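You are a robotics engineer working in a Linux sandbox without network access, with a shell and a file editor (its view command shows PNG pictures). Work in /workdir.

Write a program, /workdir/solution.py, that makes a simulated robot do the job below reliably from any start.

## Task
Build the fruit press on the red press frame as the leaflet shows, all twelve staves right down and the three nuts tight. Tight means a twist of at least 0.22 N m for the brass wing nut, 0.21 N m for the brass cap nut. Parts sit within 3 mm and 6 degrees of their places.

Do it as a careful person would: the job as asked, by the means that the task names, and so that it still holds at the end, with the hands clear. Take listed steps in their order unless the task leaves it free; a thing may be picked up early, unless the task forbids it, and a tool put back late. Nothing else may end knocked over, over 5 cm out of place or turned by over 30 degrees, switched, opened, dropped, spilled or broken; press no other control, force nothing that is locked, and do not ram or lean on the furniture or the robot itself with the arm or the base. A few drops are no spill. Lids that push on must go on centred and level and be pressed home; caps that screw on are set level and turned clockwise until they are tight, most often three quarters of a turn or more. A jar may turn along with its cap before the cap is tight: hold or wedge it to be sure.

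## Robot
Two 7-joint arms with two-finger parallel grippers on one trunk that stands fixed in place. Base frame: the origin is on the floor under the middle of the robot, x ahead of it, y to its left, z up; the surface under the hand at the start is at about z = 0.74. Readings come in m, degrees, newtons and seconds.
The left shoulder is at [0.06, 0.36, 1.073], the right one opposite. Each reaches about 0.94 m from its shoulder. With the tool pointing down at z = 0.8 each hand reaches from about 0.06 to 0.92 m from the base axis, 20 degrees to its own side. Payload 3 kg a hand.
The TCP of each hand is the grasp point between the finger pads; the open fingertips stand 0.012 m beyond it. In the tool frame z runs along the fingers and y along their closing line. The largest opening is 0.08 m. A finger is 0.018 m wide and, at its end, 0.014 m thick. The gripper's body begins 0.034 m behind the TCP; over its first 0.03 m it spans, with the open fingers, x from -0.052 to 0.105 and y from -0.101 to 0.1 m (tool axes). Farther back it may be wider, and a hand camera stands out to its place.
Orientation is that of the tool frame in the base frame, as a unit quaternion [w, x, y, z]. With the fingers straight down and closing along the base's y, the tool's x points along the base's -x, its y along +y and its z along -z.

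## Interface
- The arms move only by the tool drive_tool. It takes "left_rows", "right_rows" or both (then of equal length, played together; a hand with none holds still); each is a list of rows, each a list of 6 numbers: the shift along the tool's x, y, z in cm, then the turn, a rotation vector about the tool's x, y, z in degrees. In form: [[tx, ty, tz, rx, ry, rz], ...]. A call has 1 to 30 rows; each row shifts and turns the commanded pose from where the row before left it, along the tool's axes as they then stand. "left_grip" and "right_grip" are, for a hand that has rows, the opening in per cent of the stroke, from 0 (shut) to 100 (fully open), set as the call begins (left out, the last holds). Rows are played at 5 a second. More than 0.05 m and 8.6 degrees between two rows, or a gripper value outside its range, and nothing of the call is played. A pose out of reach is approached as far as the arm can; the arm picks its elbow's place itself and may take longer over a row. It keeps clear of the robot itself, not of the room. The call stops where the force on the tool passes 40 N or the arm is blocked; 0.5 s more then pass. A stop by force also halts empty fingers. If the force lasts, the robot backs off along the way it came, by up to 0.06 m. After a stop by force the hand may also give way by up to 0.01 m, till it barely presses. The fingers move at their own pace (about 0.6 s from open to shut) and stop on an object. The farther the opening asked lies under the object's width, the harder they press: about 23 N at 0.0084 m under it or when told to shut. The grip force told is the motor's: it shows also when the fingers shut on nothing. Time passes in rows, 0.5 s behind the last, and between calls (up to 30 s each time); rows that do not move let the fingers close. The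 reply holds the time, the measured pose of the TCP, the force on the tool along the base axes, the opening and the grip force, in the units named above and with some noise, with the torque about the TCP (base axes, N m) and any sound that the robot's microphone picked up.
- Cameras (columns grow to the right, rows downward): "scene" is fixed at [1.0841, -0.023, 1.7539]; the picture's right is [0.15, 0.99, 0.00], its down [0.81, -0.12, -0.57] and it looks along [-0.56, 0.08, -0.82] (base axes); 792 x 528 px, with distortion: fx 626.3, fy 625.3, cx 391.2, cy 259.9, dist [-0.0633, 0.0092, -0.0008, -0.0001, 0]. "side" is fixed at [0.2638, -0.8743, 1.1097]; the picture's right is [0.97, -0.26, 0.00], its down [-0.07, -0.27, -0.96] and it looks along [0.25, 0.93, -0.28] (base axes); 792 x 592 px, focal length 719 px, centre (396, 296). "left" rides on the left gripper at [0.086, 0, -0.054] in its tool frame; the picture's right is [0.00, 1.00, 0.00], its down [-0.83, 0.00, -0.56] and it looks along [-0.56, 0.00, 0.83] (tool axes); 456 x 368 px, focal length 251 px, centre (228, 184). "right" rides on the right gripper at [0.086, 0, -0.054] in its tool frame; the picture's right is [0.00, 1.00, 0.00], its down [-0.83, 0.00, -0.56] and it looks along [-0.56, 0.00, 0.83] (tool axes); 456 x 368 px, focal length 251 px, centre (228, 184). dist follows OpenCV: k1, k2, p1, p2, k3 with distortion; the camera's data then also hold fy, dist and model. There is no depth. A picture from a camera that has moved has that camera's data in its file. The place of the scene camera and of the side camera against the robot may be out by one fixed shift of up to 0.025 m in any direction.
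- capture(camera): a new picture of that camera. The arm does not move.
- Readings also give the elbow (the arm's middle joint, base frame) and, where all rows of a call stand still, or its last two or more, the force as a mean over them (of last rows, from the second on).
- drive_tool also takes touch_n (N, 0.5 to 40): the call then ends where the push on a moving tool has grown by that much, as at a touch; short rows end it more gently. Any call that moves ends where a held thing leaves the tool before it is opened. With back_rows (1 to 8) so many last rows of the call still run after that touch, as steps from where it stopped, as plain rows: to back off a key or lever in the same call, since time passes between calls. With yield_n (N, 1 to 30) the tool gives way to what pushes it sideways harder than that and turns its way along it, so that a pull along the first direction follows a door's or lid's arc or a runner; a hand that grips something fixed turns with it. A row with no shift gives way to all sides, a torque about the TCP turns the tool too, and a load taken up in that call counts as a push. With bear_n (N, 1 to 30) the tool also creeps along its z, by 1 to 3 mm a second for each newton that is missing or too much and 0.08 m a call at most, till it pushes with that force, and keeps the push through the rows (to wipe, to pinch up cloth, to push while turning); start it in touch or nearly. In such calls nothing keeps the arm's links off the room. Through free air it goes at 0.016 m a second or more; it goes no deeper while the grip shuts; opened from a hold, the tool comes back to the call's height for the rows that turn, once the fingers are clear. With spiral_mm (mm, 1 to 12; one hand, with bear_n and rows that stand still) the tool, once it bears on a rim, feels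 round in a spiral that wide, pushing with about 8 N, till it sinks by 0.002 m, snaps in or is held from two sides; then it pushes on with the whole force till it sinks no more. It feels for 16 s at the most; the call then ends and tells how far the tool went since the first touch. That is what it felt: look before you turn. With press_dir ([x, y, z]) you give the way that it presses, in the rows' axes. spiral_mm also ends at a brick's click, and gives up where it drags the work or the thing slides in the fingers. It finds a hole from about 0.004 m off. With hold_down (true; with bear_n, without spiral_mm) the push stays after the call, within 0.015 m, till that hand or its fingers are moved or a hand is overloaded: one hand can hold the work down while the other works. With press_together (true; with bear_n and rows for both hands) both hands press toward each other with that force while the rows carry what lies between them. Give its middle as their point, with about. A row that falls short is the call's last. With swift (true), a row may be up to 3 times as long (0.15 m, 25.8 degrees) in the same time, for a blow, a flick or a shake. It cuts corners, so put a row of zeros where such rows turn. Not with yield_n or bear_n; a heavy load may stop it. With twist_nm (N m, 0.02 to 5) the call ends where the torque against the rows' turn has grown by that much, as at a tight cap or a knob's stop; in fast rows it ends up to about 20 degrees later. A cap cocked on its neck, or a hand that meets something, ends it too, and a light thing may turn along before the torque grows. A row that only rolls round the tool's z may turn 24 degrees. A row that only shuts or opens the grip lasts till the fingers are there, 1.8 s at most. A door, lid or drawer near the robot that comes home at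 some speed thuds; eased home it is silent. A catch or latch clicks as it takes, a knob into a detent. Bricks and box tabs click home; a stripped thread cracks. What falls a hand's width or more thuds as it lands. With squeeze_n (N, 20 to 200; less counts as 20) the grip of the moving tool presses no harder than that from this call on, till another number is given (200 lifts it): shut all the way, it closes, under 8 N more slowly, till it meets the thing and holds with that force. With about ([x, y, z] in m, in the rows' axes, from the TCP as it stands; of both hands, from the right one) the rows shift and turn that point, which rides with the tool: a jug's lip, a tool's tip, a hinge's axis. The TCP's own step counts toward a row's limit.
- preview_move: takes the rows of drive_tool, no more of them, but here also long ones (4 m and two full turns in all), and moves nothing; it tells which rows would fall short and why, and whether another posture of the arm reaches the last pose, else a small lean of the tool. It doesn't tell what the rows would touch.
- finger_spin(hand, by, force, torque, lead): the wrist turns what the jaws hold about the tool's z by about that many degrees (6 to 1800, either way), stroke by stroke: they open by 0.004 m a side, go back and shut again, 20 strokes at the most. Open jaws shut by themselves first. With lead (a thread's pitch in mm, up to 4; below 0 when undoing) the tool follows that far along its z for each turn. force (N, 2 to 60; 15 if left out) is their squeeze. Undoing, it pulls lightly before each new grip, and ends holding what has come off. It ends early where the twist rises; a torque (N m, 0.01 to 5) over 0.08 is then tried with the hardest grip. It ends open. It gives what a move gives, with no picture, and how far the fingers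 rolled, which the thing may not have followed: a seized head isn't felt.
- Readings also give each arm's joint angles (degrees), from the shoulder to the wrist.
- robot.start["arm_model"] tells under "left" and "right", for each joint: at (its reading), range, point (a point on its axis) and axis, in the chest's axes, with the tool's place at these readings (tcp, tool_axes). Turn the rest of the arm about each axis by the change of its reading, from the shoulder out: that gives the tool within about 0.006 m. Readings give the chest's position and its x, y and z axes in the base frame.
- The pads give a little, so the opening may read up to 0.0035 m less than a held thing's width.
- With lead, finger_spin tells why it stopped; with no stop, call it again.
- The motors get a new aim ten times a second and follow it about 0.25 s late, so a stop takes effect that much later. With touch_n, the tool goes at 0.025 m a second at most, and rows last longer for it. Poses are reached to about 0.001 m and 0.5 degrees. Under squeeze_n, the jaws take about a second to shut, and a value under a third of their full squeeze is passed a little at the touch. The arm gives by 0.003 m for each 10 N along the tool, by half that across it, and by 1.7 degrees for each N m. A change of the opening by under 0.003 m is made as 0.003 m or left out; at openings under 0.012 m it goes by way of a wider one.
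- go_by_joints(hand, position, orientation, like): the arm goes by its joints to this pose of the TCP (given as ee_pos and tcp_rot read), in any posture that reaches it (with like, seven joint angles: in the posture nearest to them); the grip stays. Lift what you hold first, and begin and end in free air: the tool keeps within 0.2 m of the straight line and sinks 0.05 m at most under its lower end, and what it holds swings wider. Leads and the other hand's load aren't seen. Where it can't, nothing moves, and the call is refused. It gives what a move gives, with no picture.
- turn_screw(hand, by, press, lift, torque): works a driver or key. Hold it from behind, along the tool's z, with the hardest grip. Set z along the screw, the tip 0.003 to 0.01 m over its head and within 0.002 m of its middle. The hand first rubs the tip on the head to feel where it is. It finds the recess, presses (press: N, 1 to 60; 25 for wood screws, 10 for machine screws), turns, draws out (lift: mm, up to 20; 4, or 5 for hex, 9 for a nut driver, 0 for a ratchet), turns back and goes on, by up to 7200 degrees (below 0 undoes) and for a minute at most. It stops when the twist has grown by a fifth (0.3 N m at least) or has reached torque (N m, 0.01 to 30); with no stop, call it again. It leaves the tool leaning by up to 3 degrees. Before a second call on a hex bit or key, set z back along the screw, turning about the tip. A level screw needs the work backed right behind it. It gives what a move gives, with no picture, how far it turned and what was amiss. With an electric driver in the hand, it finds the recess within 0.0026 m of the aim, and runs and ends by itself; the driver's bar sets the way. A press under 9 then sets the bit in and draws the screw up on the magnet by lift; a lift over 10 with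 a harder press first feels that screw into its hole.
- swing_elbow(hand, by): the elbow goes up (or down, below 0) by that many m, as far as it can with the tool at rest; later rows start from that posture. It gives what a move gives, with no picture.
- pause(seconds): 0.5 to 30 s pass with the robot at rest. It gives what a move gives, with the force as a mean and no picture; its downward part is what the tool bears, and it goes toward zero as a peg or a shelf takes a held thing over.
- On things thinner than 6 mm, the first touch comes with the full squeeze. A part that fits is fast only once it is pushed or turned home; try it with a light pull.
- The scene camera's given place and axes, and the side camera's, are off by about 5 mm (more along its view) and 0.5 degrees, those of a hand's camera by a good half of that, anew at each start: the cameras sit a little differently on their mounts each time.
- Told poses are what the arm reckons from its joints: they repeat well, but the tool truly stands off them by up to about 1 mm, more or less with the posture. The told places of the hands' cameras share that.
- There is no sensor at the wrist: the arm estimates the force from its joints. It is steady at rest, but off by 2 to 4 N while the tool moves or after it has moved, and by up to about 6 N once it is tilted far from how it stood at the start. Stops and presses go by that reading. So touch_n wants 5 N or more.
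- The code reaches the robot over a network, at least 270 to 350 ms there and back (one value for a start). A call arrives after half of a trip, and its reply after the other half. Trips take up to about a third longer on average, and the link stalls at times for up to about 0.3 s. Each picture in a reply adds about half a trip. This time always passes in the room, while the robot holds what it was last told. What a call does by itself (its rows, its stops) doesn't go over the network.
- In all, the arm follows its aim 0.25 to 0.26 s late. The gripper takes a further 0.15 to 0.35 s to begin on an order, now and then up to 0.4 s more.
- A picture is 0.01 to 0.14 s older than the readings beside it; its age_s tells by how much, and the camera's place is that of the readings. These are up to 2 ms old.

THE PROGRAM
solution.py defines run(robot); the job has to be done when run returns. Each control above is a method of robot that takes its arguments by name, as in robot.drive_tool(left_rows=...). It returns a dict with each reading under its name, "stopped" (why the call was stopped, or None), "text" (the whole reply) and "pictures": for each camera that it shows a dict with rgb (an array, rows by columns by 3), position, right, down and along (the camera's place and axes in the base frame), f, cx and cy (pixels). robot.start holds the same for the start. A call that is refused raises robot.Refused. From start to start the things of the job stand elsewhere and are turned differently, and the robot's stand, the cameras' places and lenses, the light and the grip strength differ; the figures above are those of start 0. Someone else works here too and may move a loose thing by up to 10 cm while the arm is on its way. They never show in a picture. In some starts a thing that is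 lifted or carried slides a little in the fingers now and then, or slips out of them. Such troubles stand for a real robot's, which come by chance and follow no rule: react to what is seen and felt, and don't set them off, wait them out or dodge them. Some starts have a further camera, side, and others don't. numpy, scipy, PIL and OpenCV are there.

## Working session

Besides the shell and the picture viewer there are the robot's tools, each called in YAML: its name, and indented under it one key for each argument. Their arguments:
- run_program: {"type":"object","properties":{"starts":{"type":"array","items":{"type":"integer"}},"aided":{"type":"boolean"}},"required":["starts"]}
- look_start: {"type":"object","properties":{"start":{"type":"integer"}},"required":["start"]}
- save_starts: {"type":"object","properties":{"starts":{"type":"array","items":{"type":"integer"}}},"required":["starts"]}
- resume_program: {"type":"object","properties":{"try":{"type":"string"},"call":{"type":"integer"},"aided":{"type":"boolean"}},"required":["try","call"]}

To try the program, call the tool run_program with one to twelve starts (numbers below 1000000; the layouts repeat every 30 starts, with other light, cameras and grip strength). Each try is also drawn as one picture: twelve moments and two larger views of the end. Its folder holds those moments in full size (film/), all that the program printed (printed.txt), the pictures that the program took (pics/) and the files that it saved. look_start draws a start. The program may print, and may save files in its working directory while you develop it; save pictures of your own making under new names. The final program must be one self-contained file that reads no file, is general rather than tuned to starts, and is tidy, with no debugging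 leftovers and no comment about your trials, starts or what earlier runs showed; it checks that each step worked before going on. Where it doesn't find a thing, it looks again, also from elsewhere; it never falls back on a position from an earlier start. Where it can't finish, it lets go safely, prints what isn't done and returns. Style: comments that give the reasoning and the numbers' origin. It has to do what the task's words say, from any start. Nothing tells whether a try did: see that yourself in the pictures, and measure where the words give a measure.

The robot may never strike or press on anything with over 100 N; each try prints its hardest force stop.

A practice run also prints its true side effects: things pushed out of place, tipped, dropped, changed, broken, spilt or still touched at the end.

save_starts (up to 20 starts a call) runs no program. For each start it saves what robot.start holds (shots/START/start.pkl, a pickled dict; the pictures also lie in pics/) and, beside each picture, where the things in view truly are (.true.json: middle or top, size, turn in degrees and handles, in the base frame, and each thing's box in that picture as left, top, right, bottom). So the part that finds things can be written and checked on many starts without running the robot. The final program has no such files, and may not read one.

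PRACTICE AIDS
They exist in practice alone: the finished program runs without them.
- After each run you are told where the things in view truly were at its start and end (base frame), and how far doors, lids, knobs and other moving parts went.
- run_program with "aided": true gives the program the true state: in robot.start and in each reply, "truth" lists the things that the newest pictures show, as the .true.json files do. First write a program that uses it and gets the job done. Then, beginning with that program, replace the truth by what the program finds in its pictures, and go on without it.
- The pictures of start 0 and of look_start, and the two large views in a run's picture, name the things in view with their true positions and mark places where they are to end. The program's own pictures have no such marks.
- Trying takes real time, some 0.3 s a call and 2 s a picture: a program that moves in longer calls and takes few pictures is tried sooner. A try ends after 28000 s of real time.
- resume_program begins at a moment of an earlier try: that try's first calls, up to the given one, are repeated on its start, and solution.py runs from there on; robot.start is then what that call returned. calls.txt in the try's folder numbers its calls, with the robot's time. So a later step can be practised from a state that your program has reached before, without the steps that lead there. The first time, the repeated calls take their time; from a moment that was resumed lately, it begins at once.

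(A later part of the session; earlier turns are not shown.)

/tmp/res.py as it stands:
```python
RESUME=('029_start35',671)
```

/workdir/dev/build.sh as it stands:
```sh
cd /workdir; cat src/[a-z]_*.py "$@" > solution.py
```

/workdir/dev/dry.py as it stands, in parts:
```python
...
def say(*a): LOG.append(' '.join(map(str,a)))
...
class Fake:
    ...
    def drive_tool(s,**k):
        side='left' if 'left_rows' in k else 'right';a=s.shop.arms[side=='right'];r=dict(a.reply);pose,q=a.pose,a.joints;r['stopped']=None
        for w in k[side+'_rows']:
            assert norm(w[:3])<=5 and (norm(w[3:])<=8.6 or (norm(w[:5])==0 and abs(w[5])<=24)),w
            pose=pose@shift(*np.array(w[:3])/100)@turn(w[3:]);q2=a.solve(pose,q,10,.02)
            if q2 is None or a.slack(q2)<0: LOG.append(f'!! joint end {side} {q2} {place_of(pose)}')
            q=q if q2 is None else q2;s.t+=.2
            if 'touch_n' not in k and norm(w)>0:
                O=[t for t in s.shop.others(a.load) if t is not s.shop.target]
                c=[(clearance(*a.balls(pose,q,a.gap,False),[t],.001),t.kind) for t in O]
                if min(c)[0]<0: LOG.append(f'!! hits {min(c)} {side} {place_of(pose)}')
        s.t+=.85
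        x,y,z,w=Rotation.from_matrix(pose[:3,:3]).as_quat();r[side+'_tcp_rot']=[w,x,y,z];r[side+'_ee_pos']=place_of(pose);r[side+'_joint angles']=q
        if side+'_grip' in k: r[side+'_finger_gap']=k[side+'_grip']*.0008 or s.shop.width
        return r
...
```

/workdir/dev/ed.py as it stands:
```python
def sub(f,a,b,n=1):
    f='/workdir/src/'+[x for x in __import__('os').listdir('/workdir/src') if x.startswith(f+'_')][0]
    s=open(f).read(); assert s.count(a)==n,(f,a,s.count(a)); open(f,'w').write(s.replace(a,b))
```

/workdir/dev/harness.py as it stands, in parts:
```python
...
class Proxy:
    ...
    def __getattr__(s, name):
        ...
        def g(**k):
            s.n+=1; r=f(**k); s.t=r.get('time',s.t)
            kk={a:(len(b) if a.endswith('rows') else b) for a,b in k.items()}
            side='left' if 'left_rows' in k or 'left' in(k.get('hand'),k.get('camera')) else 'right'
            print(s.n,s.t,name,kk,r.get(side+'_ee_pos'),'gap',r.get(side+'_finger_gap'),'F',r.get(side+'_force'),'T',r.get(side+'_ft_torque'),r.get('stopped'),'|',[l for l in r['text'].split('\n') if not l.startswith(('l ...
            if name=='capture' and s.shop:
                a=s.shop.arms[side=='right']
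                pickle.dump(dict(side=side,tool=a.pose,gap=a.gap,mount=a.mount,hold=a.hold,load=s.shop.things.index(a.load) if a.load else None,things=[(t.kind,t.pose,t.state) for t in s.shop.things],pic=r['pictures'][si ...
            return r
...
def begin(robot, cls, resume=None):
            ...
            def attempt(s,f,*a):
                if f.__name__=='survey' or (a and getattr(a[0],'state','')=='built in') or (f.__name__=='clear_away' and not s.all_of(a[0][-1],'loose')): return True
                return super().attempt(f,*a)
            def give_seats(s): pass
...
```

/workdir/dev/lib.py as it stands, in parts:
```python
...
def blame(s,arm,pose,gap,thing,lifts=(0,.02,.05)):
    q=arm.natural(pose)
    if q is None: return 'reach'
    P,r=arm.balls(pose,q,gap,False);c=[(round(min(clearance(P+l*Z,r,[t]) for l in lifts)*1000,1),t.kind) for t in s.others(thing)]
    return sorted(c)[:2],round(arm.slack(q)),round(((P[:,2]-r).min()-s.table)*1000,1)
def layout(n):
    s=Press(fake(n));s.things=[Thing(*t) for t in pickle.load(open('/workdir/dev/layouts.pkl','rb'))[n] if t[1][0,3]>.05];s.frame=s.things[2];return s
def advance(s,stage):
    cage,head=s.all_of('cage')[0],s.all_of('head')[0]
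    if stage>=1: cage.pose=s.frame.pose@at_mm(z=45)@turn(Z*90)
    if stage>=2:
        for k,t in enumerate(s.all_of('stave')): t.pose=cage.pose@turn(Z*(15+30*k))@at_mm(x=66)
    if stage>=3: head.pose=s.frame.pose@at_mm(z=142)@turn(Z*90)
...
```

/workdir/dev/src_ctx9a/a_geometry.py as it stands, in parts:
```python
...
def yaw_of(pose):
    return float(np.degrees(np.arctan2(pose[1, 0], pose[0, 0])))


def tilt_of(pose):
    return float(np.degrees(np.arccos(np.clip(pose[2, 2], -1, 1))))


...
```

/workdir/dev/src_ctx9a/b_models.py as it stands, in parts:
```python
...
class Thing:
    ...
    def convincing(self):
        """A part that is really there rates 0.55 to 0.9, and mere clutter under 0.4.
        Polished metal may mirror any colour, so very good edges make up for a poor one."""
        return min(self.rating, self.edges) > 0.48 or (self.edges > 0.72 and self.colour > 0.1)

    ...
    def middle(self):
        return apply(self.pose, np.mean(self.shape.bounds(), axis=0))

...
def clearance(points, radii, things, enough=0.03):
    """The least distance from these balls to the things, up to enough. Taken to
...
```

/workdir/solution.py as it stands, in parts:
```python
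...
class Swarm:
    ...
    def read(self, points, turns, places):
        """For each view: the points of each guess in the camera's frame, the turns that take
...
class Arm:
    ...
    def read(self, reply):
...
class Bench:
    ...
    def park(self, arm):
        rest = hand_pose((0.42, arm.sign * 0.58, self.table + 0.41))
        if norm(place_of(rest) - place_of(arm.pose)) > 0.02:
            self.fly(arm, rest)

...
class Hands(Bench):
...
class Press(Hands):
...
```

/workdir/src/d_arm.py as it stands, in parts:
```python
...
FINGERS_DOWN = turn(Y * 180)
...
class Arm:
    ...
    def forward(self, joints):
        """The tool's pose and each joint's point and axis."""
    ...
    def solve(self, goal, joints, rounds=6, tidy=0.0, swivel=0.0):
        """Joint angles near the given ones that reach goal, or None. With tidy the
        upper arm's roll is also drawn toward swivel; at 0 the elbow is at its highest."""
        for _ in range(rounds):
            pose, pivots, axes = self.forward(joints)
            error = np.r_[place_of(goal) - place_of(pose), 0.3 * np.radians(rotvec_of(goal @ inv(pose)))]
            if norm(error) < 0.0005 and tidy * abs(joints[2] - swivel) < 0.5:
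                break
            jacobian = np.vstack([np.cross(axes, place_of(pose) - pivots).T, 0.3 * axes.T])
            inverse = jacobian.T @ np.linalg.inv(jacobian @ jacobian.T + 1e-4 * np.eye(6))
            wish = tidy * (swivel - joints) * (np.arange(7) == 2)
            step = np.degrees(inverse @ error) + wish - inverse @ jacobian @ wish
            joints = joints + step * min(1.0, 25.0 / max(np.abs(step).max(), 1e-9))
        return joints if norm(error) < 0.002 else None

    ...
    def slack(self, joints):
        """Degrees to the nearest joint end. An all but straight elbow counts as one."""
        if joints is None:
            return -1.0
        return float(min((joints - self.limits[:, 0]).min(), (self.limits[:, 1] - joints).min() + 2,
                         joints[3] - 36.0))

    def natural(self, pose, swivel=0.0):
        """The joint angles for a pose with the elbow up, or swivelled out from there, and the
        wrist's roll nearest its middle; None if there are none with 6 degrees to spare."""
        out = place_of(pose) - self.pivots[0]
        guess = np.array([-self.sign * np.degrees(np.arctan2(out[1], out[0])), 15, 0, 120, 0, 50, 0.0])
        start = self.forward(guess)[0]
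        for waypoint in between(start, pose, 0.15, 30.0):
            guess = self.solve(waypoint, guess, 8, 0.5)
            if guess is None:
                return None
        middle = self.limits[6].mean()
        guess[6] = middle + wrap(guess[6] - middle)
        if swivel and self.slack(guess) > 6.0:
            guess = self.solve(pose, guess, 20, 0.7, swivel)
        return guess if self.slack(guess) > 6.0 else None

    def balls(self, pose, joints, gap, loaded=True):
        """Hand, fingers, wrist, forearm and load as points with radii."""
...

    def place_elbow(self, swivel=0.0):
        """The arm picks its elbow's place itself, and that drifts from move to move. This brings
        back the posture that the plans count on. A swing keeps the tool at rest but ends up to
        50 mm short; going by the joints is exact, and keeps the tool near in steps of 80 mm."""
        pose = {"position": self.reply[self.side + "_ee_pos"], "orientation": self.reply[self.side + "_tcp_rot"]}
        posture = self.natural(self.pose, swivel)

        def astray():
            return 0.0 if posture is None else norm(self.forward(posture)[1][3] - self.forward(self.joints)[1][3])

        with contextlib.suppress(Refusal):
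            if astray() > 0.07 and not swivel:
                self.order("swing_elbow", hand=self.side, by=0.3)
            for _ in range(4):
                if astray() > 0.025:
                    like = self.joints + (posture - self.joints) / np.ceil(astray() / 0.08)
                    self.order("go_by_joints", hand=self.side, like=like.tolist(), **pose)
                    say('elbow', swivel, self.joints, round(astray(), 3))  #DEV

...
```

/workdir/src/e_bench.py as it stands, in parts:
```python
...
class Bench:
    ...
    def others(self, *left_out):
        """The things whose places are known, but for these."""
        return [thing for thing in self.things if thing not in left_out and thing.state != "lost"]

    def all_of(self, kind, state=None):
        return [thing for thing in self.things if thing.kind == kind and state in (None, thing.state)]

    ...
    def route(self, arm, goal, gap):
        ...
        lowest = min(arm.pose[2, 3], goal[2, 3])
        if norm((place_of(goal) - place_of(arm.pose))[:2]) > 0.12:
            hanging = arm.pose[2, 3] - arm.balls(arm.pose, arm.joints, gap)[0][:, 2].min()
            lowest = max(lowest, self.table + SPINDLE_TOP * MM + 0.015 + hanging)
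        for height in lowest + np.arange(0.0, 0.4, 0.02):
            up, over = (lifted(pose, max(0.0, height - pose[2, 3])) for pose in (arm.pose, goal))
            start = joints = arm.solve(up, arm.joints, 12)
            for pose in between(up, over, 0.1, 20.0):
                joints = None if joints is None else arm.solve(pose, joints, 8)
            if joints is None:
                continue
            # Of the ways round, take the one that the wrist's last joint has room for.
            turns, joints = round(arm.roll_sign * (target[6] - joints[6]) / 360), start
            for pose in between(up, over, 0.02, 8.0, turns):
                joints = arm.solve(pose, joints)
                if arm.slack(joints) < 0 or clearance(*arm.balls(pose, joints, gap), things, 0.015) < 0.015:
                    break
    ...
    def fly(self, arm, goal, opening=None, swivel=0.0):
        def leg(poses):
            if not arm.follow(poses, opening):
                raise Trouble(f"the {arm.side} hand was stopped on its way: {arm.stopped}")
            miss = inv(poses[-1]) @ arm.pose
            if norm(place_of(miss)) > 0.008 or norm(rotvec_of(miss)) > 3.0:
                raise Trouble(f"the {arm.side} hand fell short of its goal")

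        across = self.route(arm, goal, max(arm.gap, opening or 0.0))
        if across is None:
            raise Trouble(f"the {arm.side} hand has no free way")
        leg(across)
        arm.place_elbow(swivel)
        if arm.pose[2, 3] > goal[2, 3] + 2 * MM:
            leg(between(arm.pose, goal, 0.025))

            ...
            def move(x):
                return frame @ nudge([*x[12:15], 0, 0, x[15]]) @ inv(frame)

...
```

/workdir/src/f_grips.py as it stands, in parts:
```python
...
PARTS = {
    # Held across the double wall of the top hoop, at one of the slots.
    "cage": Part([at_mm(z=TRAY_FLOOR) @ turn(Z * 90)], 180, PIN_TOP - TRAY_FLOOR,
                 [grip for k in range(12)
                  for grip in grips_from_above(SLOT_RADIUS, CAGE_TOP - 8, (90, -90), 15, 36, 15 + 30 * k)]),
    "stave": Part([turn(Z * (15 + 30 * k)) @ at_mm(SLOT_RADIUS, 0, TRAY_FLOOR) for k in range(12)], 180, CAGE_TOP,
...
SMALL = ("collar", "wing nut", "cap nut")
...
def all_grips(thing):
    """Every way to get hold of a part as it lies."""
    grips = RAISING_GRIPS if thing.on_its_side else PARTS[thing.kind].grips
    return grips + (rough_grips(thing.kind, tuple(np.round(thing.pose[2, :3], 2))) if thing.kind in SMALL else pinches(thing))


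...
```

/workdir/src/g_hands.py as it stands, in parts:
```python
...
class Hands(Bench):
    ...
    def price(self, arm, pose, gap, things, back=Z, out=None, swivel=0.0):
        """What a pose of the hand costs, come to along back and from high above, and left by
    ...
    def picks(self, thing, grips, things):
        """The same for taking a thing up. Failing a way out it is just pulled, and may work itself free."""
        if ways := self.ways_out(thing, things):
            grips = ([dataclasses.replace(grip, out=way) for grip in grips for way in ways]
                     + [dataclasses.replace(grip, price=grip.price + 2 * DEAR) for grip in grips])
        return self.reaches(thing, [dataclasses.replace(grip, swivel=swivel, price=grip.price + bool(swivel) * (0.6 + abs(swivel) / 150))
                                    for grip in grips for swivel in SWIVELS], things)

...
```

View /workdir/v/s.png

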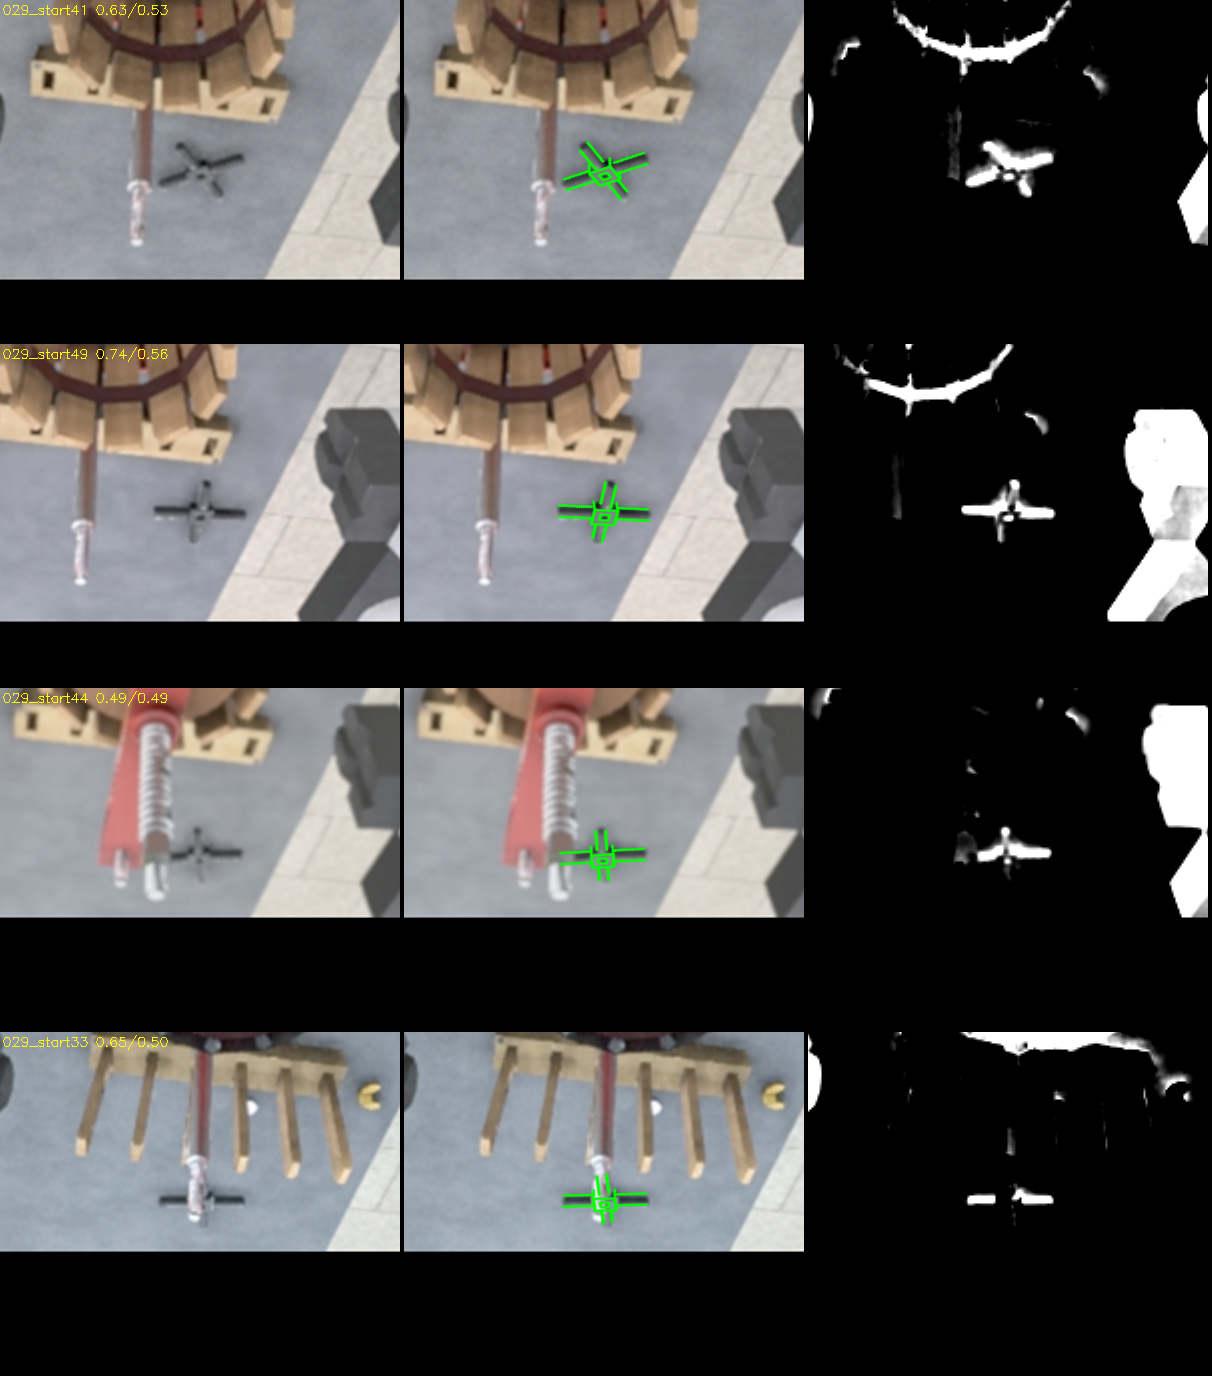

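```bash
cd /workdir; grep -h -A1 "pick handle" runs/02[69]_*/say.txt | grep spot | cut -d']' -f2 | cut -c14-60 | tr '\n' ';'; echo; grep -h "survey handle" runs/02[69]_*/say.txt | cut -c20-140 | head -5; grep -h "guess handle\|close.*" runs/02[69]_*/say.txt | grep -A1 "guess handle" | head
```

```text
['0.84/0.57';['0.64/0.49', '0.75/0.49', '0.74/0.49';['0.70/0.58', '0.72/0.58', '0.16/0.44';['0.68/0.65';['0.73/0.59';['0.73/0.66';['0.62/0.70';['0.74/0.72';['0.73/0.66';['0.78/0.72';['0.74/0.56';['0.70/0.61';['0.75/0.60';['0.61/0.54', '0.61/0.54', '0.14/0.37';['0.75/0.55', '0.72/0.55', '0.15/0.33';['0.57/0.72', '0.58/0.71', '0.17/0.53';['0.55/0.53', '0.55/0.53', '0.11/0.26';['0.89/0.62';['0.64/0.54', '0.66/0.54', '0.17/0.37';['0.65/0.58', '0.66/0.58', '0.15/0.34';['0.81/0.70';
dle [(array([-153.,  365.]), 0.57), (array([-317.,  -55.]), 0.32), (array([-295.,  -62.]), 0.24)] True
dle [(array([-92., 462.]), 0.56), (array([-20., 178.]), 0.31), (array([-101.,   16.]), 0.29)] True
dle [(array([-157.,  320.]), 0.57), (array([-319., -100.]), 0.29), (array([-301.,   64.]), 0.25)] True
dle [(array([-154.,  327.]), 0.6), (array([-59., -84.]), 0.31), (array([-20., 179.]), 0.29)] True
dle [(array([-126.,  355.]), 0.58), (array([-86.,  44.]), 0.37), (array([-20., 179.]), 0.32)] True
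[26 49s] guess handle [-45.2 493.9 3.2] tilt 1 0.72/0.53
[37 96s] close 5 [-46.4 493.6 6.6] tilt 0 0.80/0.56
--
[26 50s] guess handle [-100.8 352.2 6.3] tilt 0 0.41/0.51
[38 98s] close 5 [-99.1 363.7 5. ] tilt 0 0.56/0.53
--
[26 50s] guess handle [-149.6 380.2 5.8] tilt 0 0.58/0.51
[39 105s] close 5 [-151.3 382.4 5.7] tilt 0 0.64/0.58
```

```bash
cd /workdir; python3 - <<'E'
exec(open('/workdir/dev/ed.py').read())
sub('b','''        """A part that is really there rates 0.55 to 0.9, and mere clutter under 0.4.
        Polished metal may mirror any colour, so very good edges make up for a poor one."""
        return min(self.rating, self.edges) > 0.48 or (self.edges > 0.72 and self.colour > 0.1)''','''        """A part that is really there rates 0.55 to 0.9, and mere clutter under 0.4. The glossy
        handle mirrors the table and rates less. Polished metal may mirror any colour, so very
        good edges make up for a poor one."""
        mark = 0.43 if self.kind == "handle" else 0.48
        return min(self.rating, self.edges) > mark or (self.edges > 0.72 and self.colour > 0.1)''')
E
cat > dev/final.sh <<'E'
cd /workdir; cat src/[a-z]_*.py | grep -v '#DEV$' > solution.py; python3 -m py_compile solution.py && grep -nE "say\(|save\(|mmdeg|DEV" solution.py; wc -l solution.py
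E
sh dev/final.sh
export OMP_NUM_THREADS=1; (python3 dev/dry.py 14 20 21 23 24 25 28 29 0 1 2 3 4 5 > /tmp/d1.txt 2>&1 &); python3 dev/dry.py 6 7 8 9 11 12 13 15 16 17 19 22 27 18 > /tmp/d2.txt 2>&1; sleep 60; cat /tmp/d1.txt /tmp/d2.txt
```

```text
2397 solution.py
Still running in the background as job /tmp/bash_jobs.1000/ef06909db2e6 (pid 9011).
```

```bash
sleep 45; cat /tmp/d1.txt /tmp/d2.txt | cut -c1-330
```

```text
14 cpu 79 sim 769 picks 24 collar|2.00/2.20|0|SW stave|1.06/1.23|20 collar|1.03/1.14|20|R wing|1.31/1.54|48|R !! hits (-0.001767727077007293, 'frame') right [ 0.712 -0.035  0.763]
20 cpu 69 sim 848 picks 26 collar|1.68/1.90|48|R|S stave|1.35/1.41|20 stave|1.07/1.24|20 wing|1.47/1.89|10|R wing|0.83/1.96|0 wing|1.34/1.66|0|R
21 cpu 30 sim 660 picks 22 stave|1.05/1.11|0 wing|1.50/1.73|10|R
23 cpu 66 sim 752 picks 25 collar|1.75/1.92|10|R stave|1.15/1.17|0 stave|1.06/1.23|20 collar|0.73/0.86|10|R wing|1.30/1.51|48|R|S wing|1.24/1.44|0|R
24 cpu 98 sim 719 picks 24 wing|2.84/3.32|48|R wing|0.61/0.70|0|R cap|0.78/0.82|10|R
25 cpu 68 sim 741 picks 24 collar|1.17/1.33|20|R wing|0.89/1.06|34|R wing|1.46/1.69|10|R
28 cpu 34 sim 727 picks 23 collar|0.61/0.76|10|R collar|0.97/1.78|0
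29 cpu 38 sim 719 picks 23 collar|0.84/0.96|20|R wing|1.27/1.53|0|R handle|0.83/0.91|15
0 cpu 42 sim 740 picks 24 collar|0.85/0.96|20|R wing|1.19/1.47|0|R wing|1.10/1.23|48 handle|0.86/0.90|15
1 cpu 29 sim 668 picks 21 stave|1.25/1.89|20 stave|1.07/1.24|20 wing|0.84/1.97|0
2 cpu 67 sim 771 picks 25 collar|1.43/1.57|10|R collar|0.97/1.04|10|R wing|1.39/1.68|0|R
3 cpu 31 sim 707 picks 23 stave|1.06/1.23|20 wing|1.22/1.43|0|R
4 cpu 44 sim 760 picks 25 collar|0.94/1.10|20|R collar|0.77/0.86|10|R wing|1.22/1.40|0|R handle|1.15/1.20|15
5 cpu 74 sim 732 picks 25 wing|1.61/1.87|10|R wing|1.29/1.58|0|R cap|0.77/0.81|20|R
6 cpu 61 sim 720 picks 24 stave|1.15/1.17|0 stave|1.06/1.23|20 collar|0.86/0.95|20|R wing|1.50/1.88|10|R wing|1.11/1.29|48|R
7 cpu 49 sim 729 picks 24 wing|1.99/2.34|0|R collar|0.80/0.89|20|R wing|1.28/1.57|48
8 cpu 51 sim 714 picks 24 collar|1.71/1.78|20|R wing|1.46/1.68|10|R
9 cpu 51 sim 737 picks 23 stave|1.35/1.41|20 stave|1.07/1.24|20 wing|1.78/2.13|0|R wing|1.43/1.61|48|R
11 cpu 28 sim 705 picks 23 wing|1.61/1.86|10|R
12 cpu 132 sim 805 picks 26 collar|0.72/0.82|20|R wing|1.51/1.96|10|R wing|1.63/2.05|0|R handle|1.17/1.21|15 cap|0.78/0.89|48|R
13 cpu 116 sim 821 picks 26 collar|0.62/0.74|10|R wing|1.84/2.12|34|R wing|1.69/2.12|10|R handle|2.52/2.57|15|SW cap|0.86/0.96|34|R !! hits (-0.008932255506515503, 'pedestal') left [0.33  0.48  0.869] !! hits (-0.0036624104976654137, 'pedestal') left [0.33  0.48  0.799] !! hits (-0.0056157515645027245, 'pedestal') left [0.33  0.
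15 cpu 87 sim 747 picks 24 collar|2.00/2.22|48|R|S wing|1.66/2.04|10|R stave|1.05/1.11|0 wing|1.33/1.47|34|R
16 cpu 45 sim 760 picks 25 wing|1.67/1.93|10|R collar|0.54/0.65|10|R wing|1.48/1.78|0|R
17 cpu 103 sim 723 picks 24 collar|1.34/1.47|0|SW collar|2.40/2.59|48|R wing|1.47/1.76|10|R handle|0.84/0.89|15 !! hits (-0.007187689900398253, 'frame') right [ 0.616 -0.147  0.803] !! hits (-0.009709189891815184, 'frame') right [ 0.616 -0.147  0.797] !! hits (-0.009479145765304564, 'frame') right [ 0.616 -0.147  0.79 ] !! hits 
19 cpu 45 sim 726 picks 24 stave|1.38/1.87|20 stave|1.08/1.25|20 collar|0.55/0.67|10|R wing|1.35/1.56|48 wing|1.85/2.13|0|R
22 cpu 36 sim 718 picks 23 stave|1.35/1.42|20 stave|1.35/1.47|20 stave|1.35/1.57|20 stave|1.08/1.25|20 head|1.60/1.68|0|SW collar|0.81/0.99|20|R collar|0.79/0.88|20|R wing|1.19/1.49|48|R
27 cpu 41 sim 713 picks 24 stave|1.05/1.11|0 head|1.25/1.33|0 collar|1.01/1.20|48|R|S collar|0.62/0.74|10|R wing|1.58/2.10|34|R
Traceback (most recent call last):
  File "/workdir/dev/dry.py", line 57, in <module>
    s.build()
    ~~~~~~~^^
  File "/workdir/src/h_press.py", line 22, in build
    self.give_seats()
    ~~~~~~~~~~~~~~~^^
  File "/workdir/src/h_press.py", line 68, in give_seats
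    for k, seat in zip(*optimize.linear_sum_assignment(ways)):
                        ~~~~~~~~~~~~~~~~~~~~~~~~~~~~~~^^^^^^
ValueError: expected a matrix (2-D array), got a 1 array
```

```bash
cd /workdir; ls runs/029_start44/state* | head -3; cat dev/res.sh; python3 - <<'E'
s=open('/workdir/dev/harness.py').read()
s=s.replace("""'T',r.get(side+'_ft_torque'),""","""'T',r.get(side+'_ft_torque'),'q',r.get(side+'_joint angles'),""")
open('/workdir/dev/harness.py','w').write(s)
E
cat > dev/x26.py <<'E'
def run(robot):
    press = begin(robot, Press)
    press.give_seats = lambda: None
    Press.give_seats(press)
    Hands.attempt = Press.attempt
    Press.attempt(press, press.clear_away, ("cage", "stave"))
    Press.attempt(press, press.clear_away, ("head",))
    for arm in press.arms: press.park(arm)
E
N=$(ls runs/029_start44/state* | head -1 | grep -o '[0-9]*.pkl' | sed 's/.pkl//; s/^0*//'); sh dev/res.sh 029_start44 $N dev/x26.py; echo $N; tail -12 solution.py; head -20 runs/029_start44/say.txt | cut -c1-150
```

```text
runs/029_start44/state0025.pkl
runs/029_start44/state0044.pkl
runs/029_start44/state0058.pkl
# res.sh run call [extra.py]: dev build that resumes from a saved state
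cd /workdir; r=$(basename $(ls -d runs/$1* | head -1)); echo "RESUME=('$r',$2)" > /tmp/res.py; sh dev/build.sh dev/harness.py /tmp/res.py $3; ls runs/$r/state$(printf %04d $2).pkl
runs/029_start44/state0025.pkl
25
        for f in fs: f();save(s);say('done',f.__name__)
    except Exception:
        say(traceback.format_exc());save(s);print('FAILED',traceback.format_exc().splitlines()[-1])
RESUME=('029_start44',25)
def run(robot):
    press = begin(robot, Press)
    press.give_seats = lambda: None
    Press.give_seats(press)
    Hands.attempt = Press.attempt
    Press.attempt(press, press.clear_away, ("cage", "stave"))
    Press.attempt(press, press.clear_away, ("head",))
    for arm in press.arms: press.park(arm)
[4 7s] front 1.72 1.43 0
[25 50s] calibrated [599.5 -99.3 740.3] 0.15 0.79 10
[25 50s] survey head [(array([ -80., -331.]), 0.84)] True
[25 50s] survey cage [(array([ 97., 438.]), 0.67)] True
[25 50s] survey handle [(array([-138.,  449.]), 0.57), (array([ 22., 177.]), 0.36), (array([-25., 178.]), 0.35)] True
[25 50s] survey cap nut [(array([-180., -455.]), 0.72), (array([-190., -124.]), 0.46), (array([-180.,   12.]), 0.41)] True
[25 50s] survey wing nut [(array([-187.,   15.]), 0.75), (array([-192., -122.]), 0.75), (array([ 319., -692.]), 0.33)] False
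[25 50s] survey wing nut [(array([-192., -122.]), 0.75), (array([ 319., -692.]), 0.33), (array([ 252., -702.]), 0.33)] False
[25 50s] survey collar [(array([-119.,   54.]), 0.82), (array([113.,  66.]), 0.72), (array([-260.,  299.]), 0.27)] True
[25 50s] survey collar [(array([113.,  66.]), 0.72), (array([-262.,  335.]), 0.3), (array([-260.,  299.]), 0.27)] True
[25 50s] clear? collar later 0.94 False
[25 50s] clear? collar later inf False
[25 50s] clear? wing nut later 0.35 False
[25 50s] clear? wing nut later 0.52 False
[25 50s] clear? cap nut later 0.07 False
[25 50s] pick cage left 0.18/0.20 rough False slant False lean 0 yaw -31 -> -105 tilt 0 -> 0 
[31 87s] spot cage ['0.83/0.79'] [ 1. 0.1 -0.7 0.1 -0. -0.2]
[34 94s] grasp [0.4 0.5 0.4] gap 0.015 of 0.0150 [-1.1 -1.7 3. ] 38.4
[39 106s] hold cage [-0.3 -0.1 -0.3 0.1 0.2 -0.1] match 0.86 0.86 gap 0.015
[39 106s] aim [ 1.1 -0.1 -0. ] [0.1 0.1 0.1] 0.79 129
```

resume_program:
  try: "029_start44"
  call: 25

```text
start 44: the program ran to its end; ended at 250 s after 62 calls; force stops 0; side effects: none; picture: runs/031_start44/film.png
truly, at the start (base frame, m): black hoop cage middle [0.698, 0.338, 0.784], turned 164.0 degrees; beech stave middle [0.46, 0.115, 0.804], turned -90.0 degrees; beech stave middle [0.506, 0.115, 0.804], turned -90.0 degrees; beech stave middle [0.552, 0.115, 0.804], turned -90.0 degrees; beech stave middle [0.598, 0.115, 0.804], turned -90.0 degrees; beech stave middle [0.644, 0.115, 0.804], turned -90.0 degrees; beech stave middle [0.69, 0.115, 0.804], turned -90.0 degrees; beech stave middle [0.46, -0.315, 0.804], turned -90.0 degrees; beech stave middle [0.506, -0.315, 0.804], turned -90.0 degrees; beech stave middle [0.552, -0.315, 0.804], turned -90.0 degrees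; beech stave middle [0.598, -0.315, 0.804], turned -90.0 degrees; beech stave middle [0.644, -0.315, 0.804], turned -90.0 degrees; beech stave middle [0.69, -0.315, 0.804], turned -90.0 degrees; press head middle [0.519, -0.431, 0.812], turned 3.0 degrees; steel collar middle [0.712, -0.035, 0.744], turned -38.0 degrees; steel collar middle [0.481, -0.046, 0.744], turned -129.0 degrees
truly, at the end (base frame, m): black hoop cage middle [0.698, 0.338, 0.784], turned 164.0 degrees; beech stave middle [0.46, 0.115, 0.804], turned -90.0 degrees; beech stave middle [0.506, 0.115, 0.804], turned -90.0 degrees; beech stave middle [0.552, 0.115, 0.804], turned -90.0 degrees; beech stave middle [0.598, 0.115, 0.804], turned -90.0 degrees; beech stave middle [0.644, 0.115, 0.804], turned -90.0 degrees; beech stave middle [0.69, 0.115, 0.804], turned -90.0 degrees; beech stave middle [0.46, -0.315, 0.804], turned -90.0 degrees; beech stave middle [0.506, -0.315, 0.804], turned -90.0 degrees; beech stave middle [0.552, -0.315, 0.804], turned -90.0 degrees; beech stave middle [0.598, -0.315, 0.804], turned -90.0 degrees; beech stave middle [0.644, -0.315, 0.804], turned -90.0 degrees; beech stave middle [0.69, -0.315, 0.804], turned -90.0 degrees; press head middle [0.519, -0.431, 0.812], turned 3.0 degrees; steel collar middle [0.53, -0.579, 0.744], turned 158.0 degrees; steel collar middle [0.481, -0.046, 0.744], turned -129.0 degrees
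Trouble: the collar slipped out of the right hand.
```

```bash
cd /workdir; cut -c1-170 runs/031_start44/say.txt | head -40; head -24 runs/031_start44/log.txt | sed "s/'orientation.*}//" | cut -c1-270
```

```text
[25 0s] clear? collar later 0.94 False
[25 0s] clear? collar later inf 1.94
[25 0s] pick collar right 1.94/2.14 rough False slant False lean 0 yaw 30 -> 0 tilt 0 -> 0 swivel 50 
[27 84s] elbow 50 [ 11.6 43.9 20.2 79.7 -16.1 59.4 4.5] 0.072
[28 86s] elbow 50 [ -5.8 52.9 46.7 78.1 -39.2 65.8 15. ] 0.007
[33 95s] grasp [ 0.5 0.1 -0.5] gap 0.0215 of 0.0240 [ 1. 0.1 -0.9] 38.4
[35 98s] TROUBLE the collar slipped out of the right hand
[40 110s] elbow 0.0 [-31.4 -24.7 0. 132.3 -0.1 72.5 -31.3] 0.0
[44 119s] elbow 0.0 [ 38.4 35.4 0.5 63.2 15.6 101. 38.8] 0.002
[51 133s] elbow 0.0 [-31.2 -24.9 -0.3 132.6 0. 72.1 -31.4] 0.0
[55 141s] elbow 0.0 [24.5 13.4 0. 96.2 9.9 93.6 23.2] 0.001
[60 148s] spot stave ['0.65/0.89'] [ 0. 0.4 -1. 0. 0.1 -1. ]
[60 148s] spot stave ['0.74/0.57'] [-0.2 0.5 -1. 0. 0.1 -0.2]
[60 148s] spot stave ['0.73/0.58'] [-0.1 0.5 -0.7 0.1 0.1 -0.3]
[60 148s] spot stave ['0.70/0.64'] [-0. 0.4 -1. 0. 0.1 -0.5]
[60 148s] spot stave ['0.68/0.65'] [ 1. 0.3 -1.2 -0. -0.2 0.6]
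[60 148s] spot stave ['0.70/0.68'] [ 0.4 0.2 -1.2 -0. 0.1 0.7]
[60 148s] spot stave ['0.70/0.89'] [-0.6 -0.7 -0.4 -0. -0. 1.2]
[60 148s] spot stave ['0.60/0.44'] [-0. 0.1 0. 0.2 -0.1 0.1]
[60 148s] spot stave ['0.54/0.61'] [0. 0.2 0.3 0.1 0. 0.7]
[60 148s] spot stave ['0.55/0.63'] [-0.3 -1.3 -0.1 -0.1 0.1 -0. ]
[60 148s] spot stave ['0.57/0.62'] [ 0.8 0.9 -0.1 -0. -0.1 -1.2]
[60 148s] spot stave ['0.65/0.83'] [ 0.6 -0.2 -0.3 -0.1 0. 0.3]
[60 148s] spot head ['0.58/0.91'] [-0.2 -0.4 0.1 0. 0. 0. ]
[60 148s] spot cage ['0.66/0.70'] [-0.3 -0.3 -0.3 0.2 0. -0.3]
[60 148s] spot handle ['0.52/0.55'] [ 0.9 -1.1 -0.5 0. -0. 0. ]
[60 148s] spot cap nut ['0.71/0.69'] [-0.2 -0.1 -0.9 0. -0. -4. ]
[60 148s] spot wing nut ['0.72/0.78'] [ 0.1 -0.1 0.5 -0. -1.6 -0. ]
[60 148s] spot wing nut ['0.60/0.77'] [ 0. 0.7 0.3 0.2 -1.1 -17. ]
[60 148s] spot collar ['0.72/0.79'] [-0.6 -0.5 -0.4 -0. -0. -4. ]
[60 148s] guess collar [113.9 71.1 3.8] tilt 0 0.74/0.68
[65 168s] elbow 0.0 [31.3 39.9 -1.4 78.8 1.1 61.5 89.6] 0.001
[67 170s] close 3 [114.7 70.5 3.8] tilt 0 0.65/0.71
[67 170s] clear? collar later 0.93 False
[67 170s] clear? collar later inf 2.54
[67 170s] pick collar right 2.54/2.74 rough False slant False lean 0 yaw 31 -> 0 tilt 0 -> 0 swivel 50 
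[69 207s] elbow 50 [ 4.1 45.4 32.3 76.5 -24.8 65.4 8.8] 0.041
[70 208s] elbow 50 [ -4.5 50.8 46.5 75.8 -37.3 68.9 14.3] 0.007
[75 218s] grasp [-0.2 0.5 0.1] gap 0.0215 of 0.0240 [-0.6 -0.4 -1.8] 38.2
[79 229s] hold collar [ 0.2 -0. 0. 0. -1.1 0. ] match 0.99 0.99 gap 0.0215
26 81.7 drive_tool {'right_grip': 45.00000000000001, 'right_rows': 11} [0.7121, -0.0333, 0.9118] gap 0.0357 F [-0.8, 1.0, -0.9] T [-0.07, 0.22, 0.03] q [32.9, 42.2, -8.5, 80.2, 6.8, 58.1, -7.2] None | []
27 83.7 go_by_joints {'hand': 'right', 'like': [12.839543875362793, 48.15956225813329, 20.40399702687816, 79.1645160652781, -17.547550740314456, 62.34312320005833, 4.591612384229131], 'position': [0.7121, -0.0333, 0.9118],  [0.7125, -0.0334, 0.9118] gap 0.0357 F [0.4, -
28 85.7 go_by_joints {'hand': 'right', 'like': [-7.220912249274408, 54.11912451626659, 49.30799405375632, 78.12903213055617, -41.89510148062892, 66.58624640011666, 16.383224768458263], 'position': [0.7121, -0.0333, 0.9118],  [0.7123, -0.0336, 0.9119] gap 0.0357 F [0.6, 
29 88.0 drive_tool {'right_grip': 45.00000000000001, 'right_rows': 7} [0.7126, -0.0336, 0.8032] gap 0.0357 F [0.1, -2.0, -2.3] T [0.35, 0.2, -0.07] q [-2.1, 61.1, 40.1, 77.5, -42.7, 56.7, 16.9] None | []
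30 88.0 capture {'camera': 'right'} None gap None F None T None q None None | []
31 90.2 drive_tool {'right_rows': 3} [0.712, -0.034, 0.7839] gap 0.0357 F [-0.6, -0.3, -2.0] T [0.06, 0.12, 0.13] q [-2.1, 63.5, 40.3, 76.8, -44.6, 55.8, 17.6] None | []
32 92.9 drive_tool {'touch_n': 10, 'right_rows': 9} [0.7127, -0.0335, 0.7528] gap 0.0357 F [-0.5, 0.0, 0.2] T [0.08, 0.0, 0.11] q [-0.6, 66.7, 38.5, 74.7, -45.2, 53.9, 17.5] None | []
33 95.2 drive_tool {'right_grip': 0.0, 'right_rows': 5} [0.7127, -0.0334, 0.7531] gap 0.0215 F [1.0, 0.1, -0.9] T [0.04, 0.14, 0.11] q [-0.6, 66.7, 38.6, 74.7, -45.3, 54.0, 17.0] None | []
34 96.7 drive_tool {'right_rows': 3} [0.7124, -0.0332, 0.7824] gap 0.0215 F [-1.1, 0.1, -2.6] T [-0.05, -0.02, 0.06] q [-1.5, 63.4, 39.6, 76.5, -43.9, 55.5, 16.8] None | []
35 98.2 drive_tool {'right_rows': 30} [0.7125, -0.0331, 0.8736] gap 0.0 F [0.0, 0.6, -1.8] T [-0.05, 0.13, -0.08] q [-4.5, 55.3, 44.2, 78.8, -40.7, 62.0, 15.7] stopped in row 4 (right hand): the held thing left the tool; the commanded pose is now the measured one | []
36 100.5 drive_tool {'right_grip': 15.0, 'right_rows': 5} [0.7126, -0.0335, 0.8738] gap 0.012 F [1.0, -0.4, -2.4] T [0.08, 0.25, 0.01] q [-4.5, 55.3, 44.2, 78.8, -40.6, 62.1, 15.7] None | []
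37 102.5 drive_tool {'right_rows': 6} [0.7122, -0.0332, 0.9238] gap 0.012 F [0.9, 0.5, -2.0] T [0.02, 0.12, 0.02] q [-5.1, 51.2, 45.8, 78.2, -37.8, 66.1, 14.5] None | []
38 107.1 drive_tool {'right_rows': 18} [0.4194, -0.5805, 1.15] gap 0.012 F [0.2, 1.4, -1.3] T [-0.02, 0.13, -0.04] q [-66.4, -28.8, 29.4, 131.9, 14.2, 74.3, -44.0] None | []
39 108.5 swing_elbow {'hand': 'right', 'by': 0.3} [0.4196, -0.5804, 1.1499] gap 0.012 F [-1.5, 0.7, -1.4] T [0.0, -0.13, 0.03] q [-56.1, -26.6, 21.0, 132.1, 9.6, 73.3, -39.9] None | []
40 110.2 go_by_joints {'hand': 'right', 'like': [-31.362451952597137, -24.73756043474705, -0.11419159013567892, 132.34590002137583, -0.10799941716983241, 72.47831915024211, -31.328199450390514], 'position': [0.4194, -0.5805, 1.15],  [0.4194, -0.58, 1.1499] gap 0.012 F [
41 113.1 drive_tool {'left_grip': 100.0, 'left_rows': 10} [0.5804, 0.3022, 1.1231] gap 0.08 F [-2.6, 1.5, -1.5] T [-0.1, -0.22, -0.09] q [-14.2, 11.1, 21.6, 94.8, -0.8, 99.6, 8.2] None | []
42 113.1 capture {'camera': 'left'} None gap None F None T None q None None | []
43 117.2 drive_tool {'left_grip': 100.0, 'left_rows': 12} [0.5344, -0.0977, 1.0909] gap 0.08 F [0.6, 0.3, 0.2] T [0.07, -0.08, 0.07] q [18.1, 39.0, 33.3, 63.7, -1.7, 99.6, 47.9] None | []
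44 119.2 go_by_joints {'hand': 'left', 'like': [39.316354413232645, 35.2171765345967, -0.8348526815448025, 63.4461891158016, 16.134633109718926, 101.00114898092706, 38.55020912989488], 'position': [0.5344, -0.0977, 1.0909],  [0.5347, -0.0979, 1.0907] gap 0.08 F [-0.6, 1
45 119.2 capture {'camera': 'left'} None gap None F None T None q None None | []
46 122.5 drive_tool {'left_grip': 100.0, 'left_rows': 9} [0.4929, 0.0099, 1.0546] gap 0.08 F [0.2, -0.1, -0.8] T [0.01, -0.09, 0.08] q [37.2, 2.5, 1.8, 117.9, -0.1, 59.8, -5.9] None | []
47 122.5 capture {'camera': 'left'} None gap None F None T None q None None | []
48 125.8 drive_tool {'left_grip': 100.0, 'left_rows': 9} [0.6226, 0.0245, 1.0664] gap 0.08 F [-0.8, 0.1, 0.1] T [-0.02, -0.13, 0.09] q [29.8, 20.1, 2.7, 91.6, -5.9, 70.1, -65.6] None | []
49 125.8 capture {'camera': 'left'} None gap None F None T None q None None | []
```

```bash
cd /workdir; python3 - <<'E'
exec(open('/workdir/dev/ed.py').read())
sub('d','''    def place_elbow(self, swivel=0.0):
        """The arm picks its elbow's place itself, and that drifts from move to move. This brings
        back the posture that the plans count on. A swing keeps the tool at rest but ends up to
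        50 mm short; going by the joints is exact, and keeps the tool near in steps of 80 mm."""''','''    def place_elbow(self, goal, swivel):
        """The arm picks its elbow's place itself, and that drifts from move to move. This brings back
        the posture that leads down to the planned one at goal. A swing keeps the tool at rest but ends
        up to 50 mm short; going by the joints is exact, and keeps the tool near in steps of 80 mm."""''')
sub('d',"posture = self.natural(self.pose, swivel)","posture = self.solve(self.pose, self.natural(goal, swivel), 20)")
sub('d','''        for _ in range(rounds):
            pose, pivots, axes = self.forward(joints)''','''        if joints is None:
            return None
        for _ in range(rounds):
            pose, pivots, axes = self.forward(joints)''')
sub('d','''            guess = self.solve(waypoint, guess, 8, 0.5)
            if guess is None:
                return None
''','''            guess = self.solve(waypoint, guess, 8, 0.5)
        if guess is None:
            return None
''')
sub('e',"joints = None if joints is None else arm.solve(pose, joints, 8)","joints = arm.solve(pose, joints, 8)")
sub('e',"arm.place_elbow(swivel)","arm.place_elbow(goal, swivel)")
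sub('d',"say('elbow', swivel, self.joints, round(astray(), 3))  #DEV","if swivel or astray() > 0.025: say('elbow', swivel, self.joints, round(astray(), 3))  #DEV")
s=open('/workdir/dev/dry.py').read()
s=s.replace("q2=a.solve(pose,q,10,.02)","q2=a.solve(pose,q,10)")
open('/workdir/dev/dry.py','w').write(s)
E
export OMP_NUM_THREADS=1; (python3 dev/dry.py 14 13 22 > /tmp/d1.txt 2>&1 &); python3 dev/dry.py 17 24 20 > /tmp/d2.txt 2>&1; sleep 10; cat /tmp/d1.txt /tmp/d2.txt | cut -c1-400
```

```text
14 cpu 71 sim 776 picks 24 collar|2.00/2.20|0|SW stave|1.06/1.23|20 collar|1.03/1.14|20|R wing|1.31/1.54|48|R
13 cpu 106 sim 831 picks 26 collar|0.62/0.74|10|R wing|1.84/2.12|34|R wing|1.69/2.12|10|R handle|2.52/2.57|15|SW cap|0.86/0.96|34|R !! hits (-0.011155866384506226, 'pedestal') left [0.33  0.48  0.869] !! hits (-0.0051054063439369204, 'pedestal') left [0.33  0.48  0.847] !! hits (-0.0018231303691864098, 'pedestal') left [0.33  0.48  0.805] !! hits (-0.0024009452462196434, 'pedestal') left [0.33  0.
22 cpu 46 sim 726 picks 23 stave|1.35/1.42|20 stave|1.35/1.47|20 stave|1.35/1.57|20 stave|1.08/1.25|20 head|1.60/1.68|0|SW collar|0.81/0.99|20|R collar|0.79/0.88|20|R wing|1.19/1.49|48|R
17 cpu 102 sim 751 picks 24 collar|1.34/1.47|0|SW collar|2.40/2.59|48|R wing|1.47/1.76|10|R handle|0.84/0.89|15
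24 cpu 81 sim 729 picks 24 wing|2.84/3.32|48|R wing|0.61/0.70|0|R cap|0.78/0.82|10|R
20 cpu 63 sim 853 picks 26 collar|1.68/1.90|48|R|S stave|1.35/1.41|20 stave|1.07/1.24|20 wing|1.47/1.89|10|R wing|0.83/1.96|0 wing|1.34/1.66|0|R
```

```bash
cd /workdir; grep -n -A12 "pick handle" /tmp/dry13.txt | cut -c1-150 | head -24; cat > dev/t28.py <<'E'
exec(open('/workdir/dev/lib.py').read())
s=layout(13);s.give_seats();advance(s,3);c=s.all_of('handle')[0];print(c.middle,[ (t.kind,t.middle.round(3)) for t in s.things if t.kind in SMALL])
s.things=[t for t in s.things if t.kind not in SMALL]
for p,a,g in itertools.islice(s.picks(c,all_grips(c),s.others(c)),8):
    tool=c.pose@g.pose;q=a.natural(tool,g.swivel)
    P,r=a.balls(tool,q,g.opening,False)
    cl=[round(clearance(P[k:k+1],r[k:k+1],s.all_of('pedestal'),.1)*1000) for k in range(len(P)-10,len(P))]
    print(round(p,2),a.side,g.swivel,g.slant,round(180-tilt_of(tool)),round(yaw_of(tool@FINGERS_DOWN)),q.round(),round(a.slack(q)),cl,round(clearance(P[:-10],0,s.all_of('pedestal'),.1)*1000))
for g in PARTS['handle'].grips:
    tool=c.pose@g.pose;a=s.arms[0];q=a.natural(tool);print(round(180-tilt_of(tool)),round(yaw_of(tool@FINGERS_DOWN)),None if q is None else (q.round(),blame(s,a,tool,g.opening,c,(0,.1,.2,.3))),s.price(a,tool,g.opening,s.others(c)))
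E
python3 dev/t28.py
```

```text
67:pick handle left 2.52/2.57 rough False slant False lean 15 yaw 27 -> -45 tilt 0 -> 0 swivel 50 
68-elbow 50 [-50.865 -21.38   29.162 163.316  13.731  51.629  -8.289] 0.076
69-elbow 50 [-73.246 -29.657  54.231 162.232  29.045  56.217 -20.169] 0.0
70-!! hits (-0.011155866384506226, 'pedestal') left [0.33  0.48  0.869]
71-!! hits (-0.0051054063439369204, 'pedestal') left [0.33  0.48  0.847]
72-!! hits (-0.0018231303691864098, 'pedestal') left [0.33  0.48  0.805]
73-!! hits (-0.0024009452462196434, 'pedestal') left [0.33  0.48  0.799]
74-grasp [ 0. -0. -0.] gap 0.0396 of 0.0396 [0. 0. 0.] 0.1
75-!! hits (-0.00404104620218277, 'pedestal') left [0.33  0.48  0.845]
76-!! hits (-0.008492730855941773, 'pedestal') left [0.33  0.48  0.875]
77-pick cap nut right 0.86/0.96 rough True slant False lean 34 yaw 10 -> 0 tilt 0 -> 22  
78-grasp [ 0. -0.  0.] gap 0.02643937115300527 of 0.0264 [0. 0. 0.] 0.1
79-landing 0.17 tilt 22 lean 12
[0.33  0.48  0.746] [('collar', array([0.637, 0.112, 0.744])), ('collar', array([0.283, 0.068, 0.744])), ('cap nut', array([ 0.375, -0.407,  0.752])), ('wing nut', array([ 0.344, -0.05 ,  0.749])), ('wing nut', array([0.317, 0.177, 0.748]))]
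0.74 left 0 True 36 72 [-37.  23.  -0. 145.  27.  47.  10.] 31 [100, 100, 100, 100, 100, 100, 100, 100, 66, 90] 100
0.71 left 0 True 36 -18 [-12.  23.   0. 144. -24.  48.  -9.] 32 [100, 100, 100, 100, 100, 100, 100, 100, 88, 89] 100
0.77 left 0 True 44 72 [-37.  25.  -1. 142.  28.  55.   8.] 34 [100, 100, 100, 100, 100, 100, 100, 100, 78, 81] 100
0.77 left 0 True 44 72 [-38.  26.  -1. 140.  27.  56.   8.] 36 [100, 100, 100, 100, 100, 100, 100, 100, 85, 77] 100
0.78 left 0 True 44 72 [-31.  22.  -1. 151.  36.  50.   6.] 25 [100, 100, 100, 100, 100, 100, 91, 71, 49, 93] 98
0.76 left 0 True 44 -18 [-18.  22.   1. 150. -32.  51.  -6.] 26 [100, 100, 100, 100, 100, 100, 100, 100, 70, 92] 100
0.74 left 0 True 44 -18 [-12.  26.   1. 141. -25.  56.  -8.] 35 [100, 100, 100, 100, 100, 100, 100, 100, 100, 79] 100
0.74 left 0 True 44 -18 [-11.  27.   1. 139. -24.  57.  -8.] 37 [100, 100, 100, 100, 100, 100, 100, 100, 100, 75] 100
0 117 (array([-25.,  17.,   2., 170.,   4.,  -7.,  89.]), ([(-2.3, 'pedestal'), (30.0, 'cage')], 6, np.float64(1.0))) inf
0 -153 (array([ -23.,   17.,   -4.,  170.,  -11.,   -7., -170.]), ([(3.3, 'pedestal'), (30.0, 'cage')], 6, np.float64(1.0))) inf
0 -63 (array([-24.,  17.,  -1., 170.,  -4.,  -7., -85.]), ([(0.4, 'pedestal'), (30.0, 'cage')], 6, np.float64(1.0))) inf
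0 27 (array([-24.,  17.,   0., 170.,   0.,  -7.,   2.]), ([(-1.1, 'pedestal'), (30.0, 'cage')], 6, np.float64(1.0))) inf
15 117 (array([-20.,  16.,   2., 160.,  83.,  14.,  16.]), ([(0.7, 'pedestal'), (30.0, 'cage')], 16, np.float64(1.0))) inf
15 -153 None inf
15 -63 (array([-27.,  16.,  -3., 160., -78.,  14., -15.]), ([(30.0, 'cage'), (30.0, 'frame')], 16, np.float64(1.0))) inf
15 27 (array([-24.,  15.,   0., 162.,   2.,  18.,   1.]), ([(16.0, 'pedestal'), (30.0, 'cage')], 14, np.float64(1.0))) inf
15 117 (array([ -26.,   16.,   -4.,  160.,  -78.,   14., -195.]), ([(30.0, 'cage'), (30.0, 'frame')], 14, np.float64(1.0))) inf
15 -153 (array([ -26.,   15.,    2.,  162.,    0.,   18., -178.]), ([(16.9, 'pedestal'), (30.0, 'cage')], 14, np.float64(1.0))) inf
15 -63 (array([ -24.,   16.,    6.,  160.,   82.,   13., -164.]), ([(0.0, 'pedestal'), (30.0, 'cage')], 16, np.float64(1.0))) inf
15 27 None inf
```

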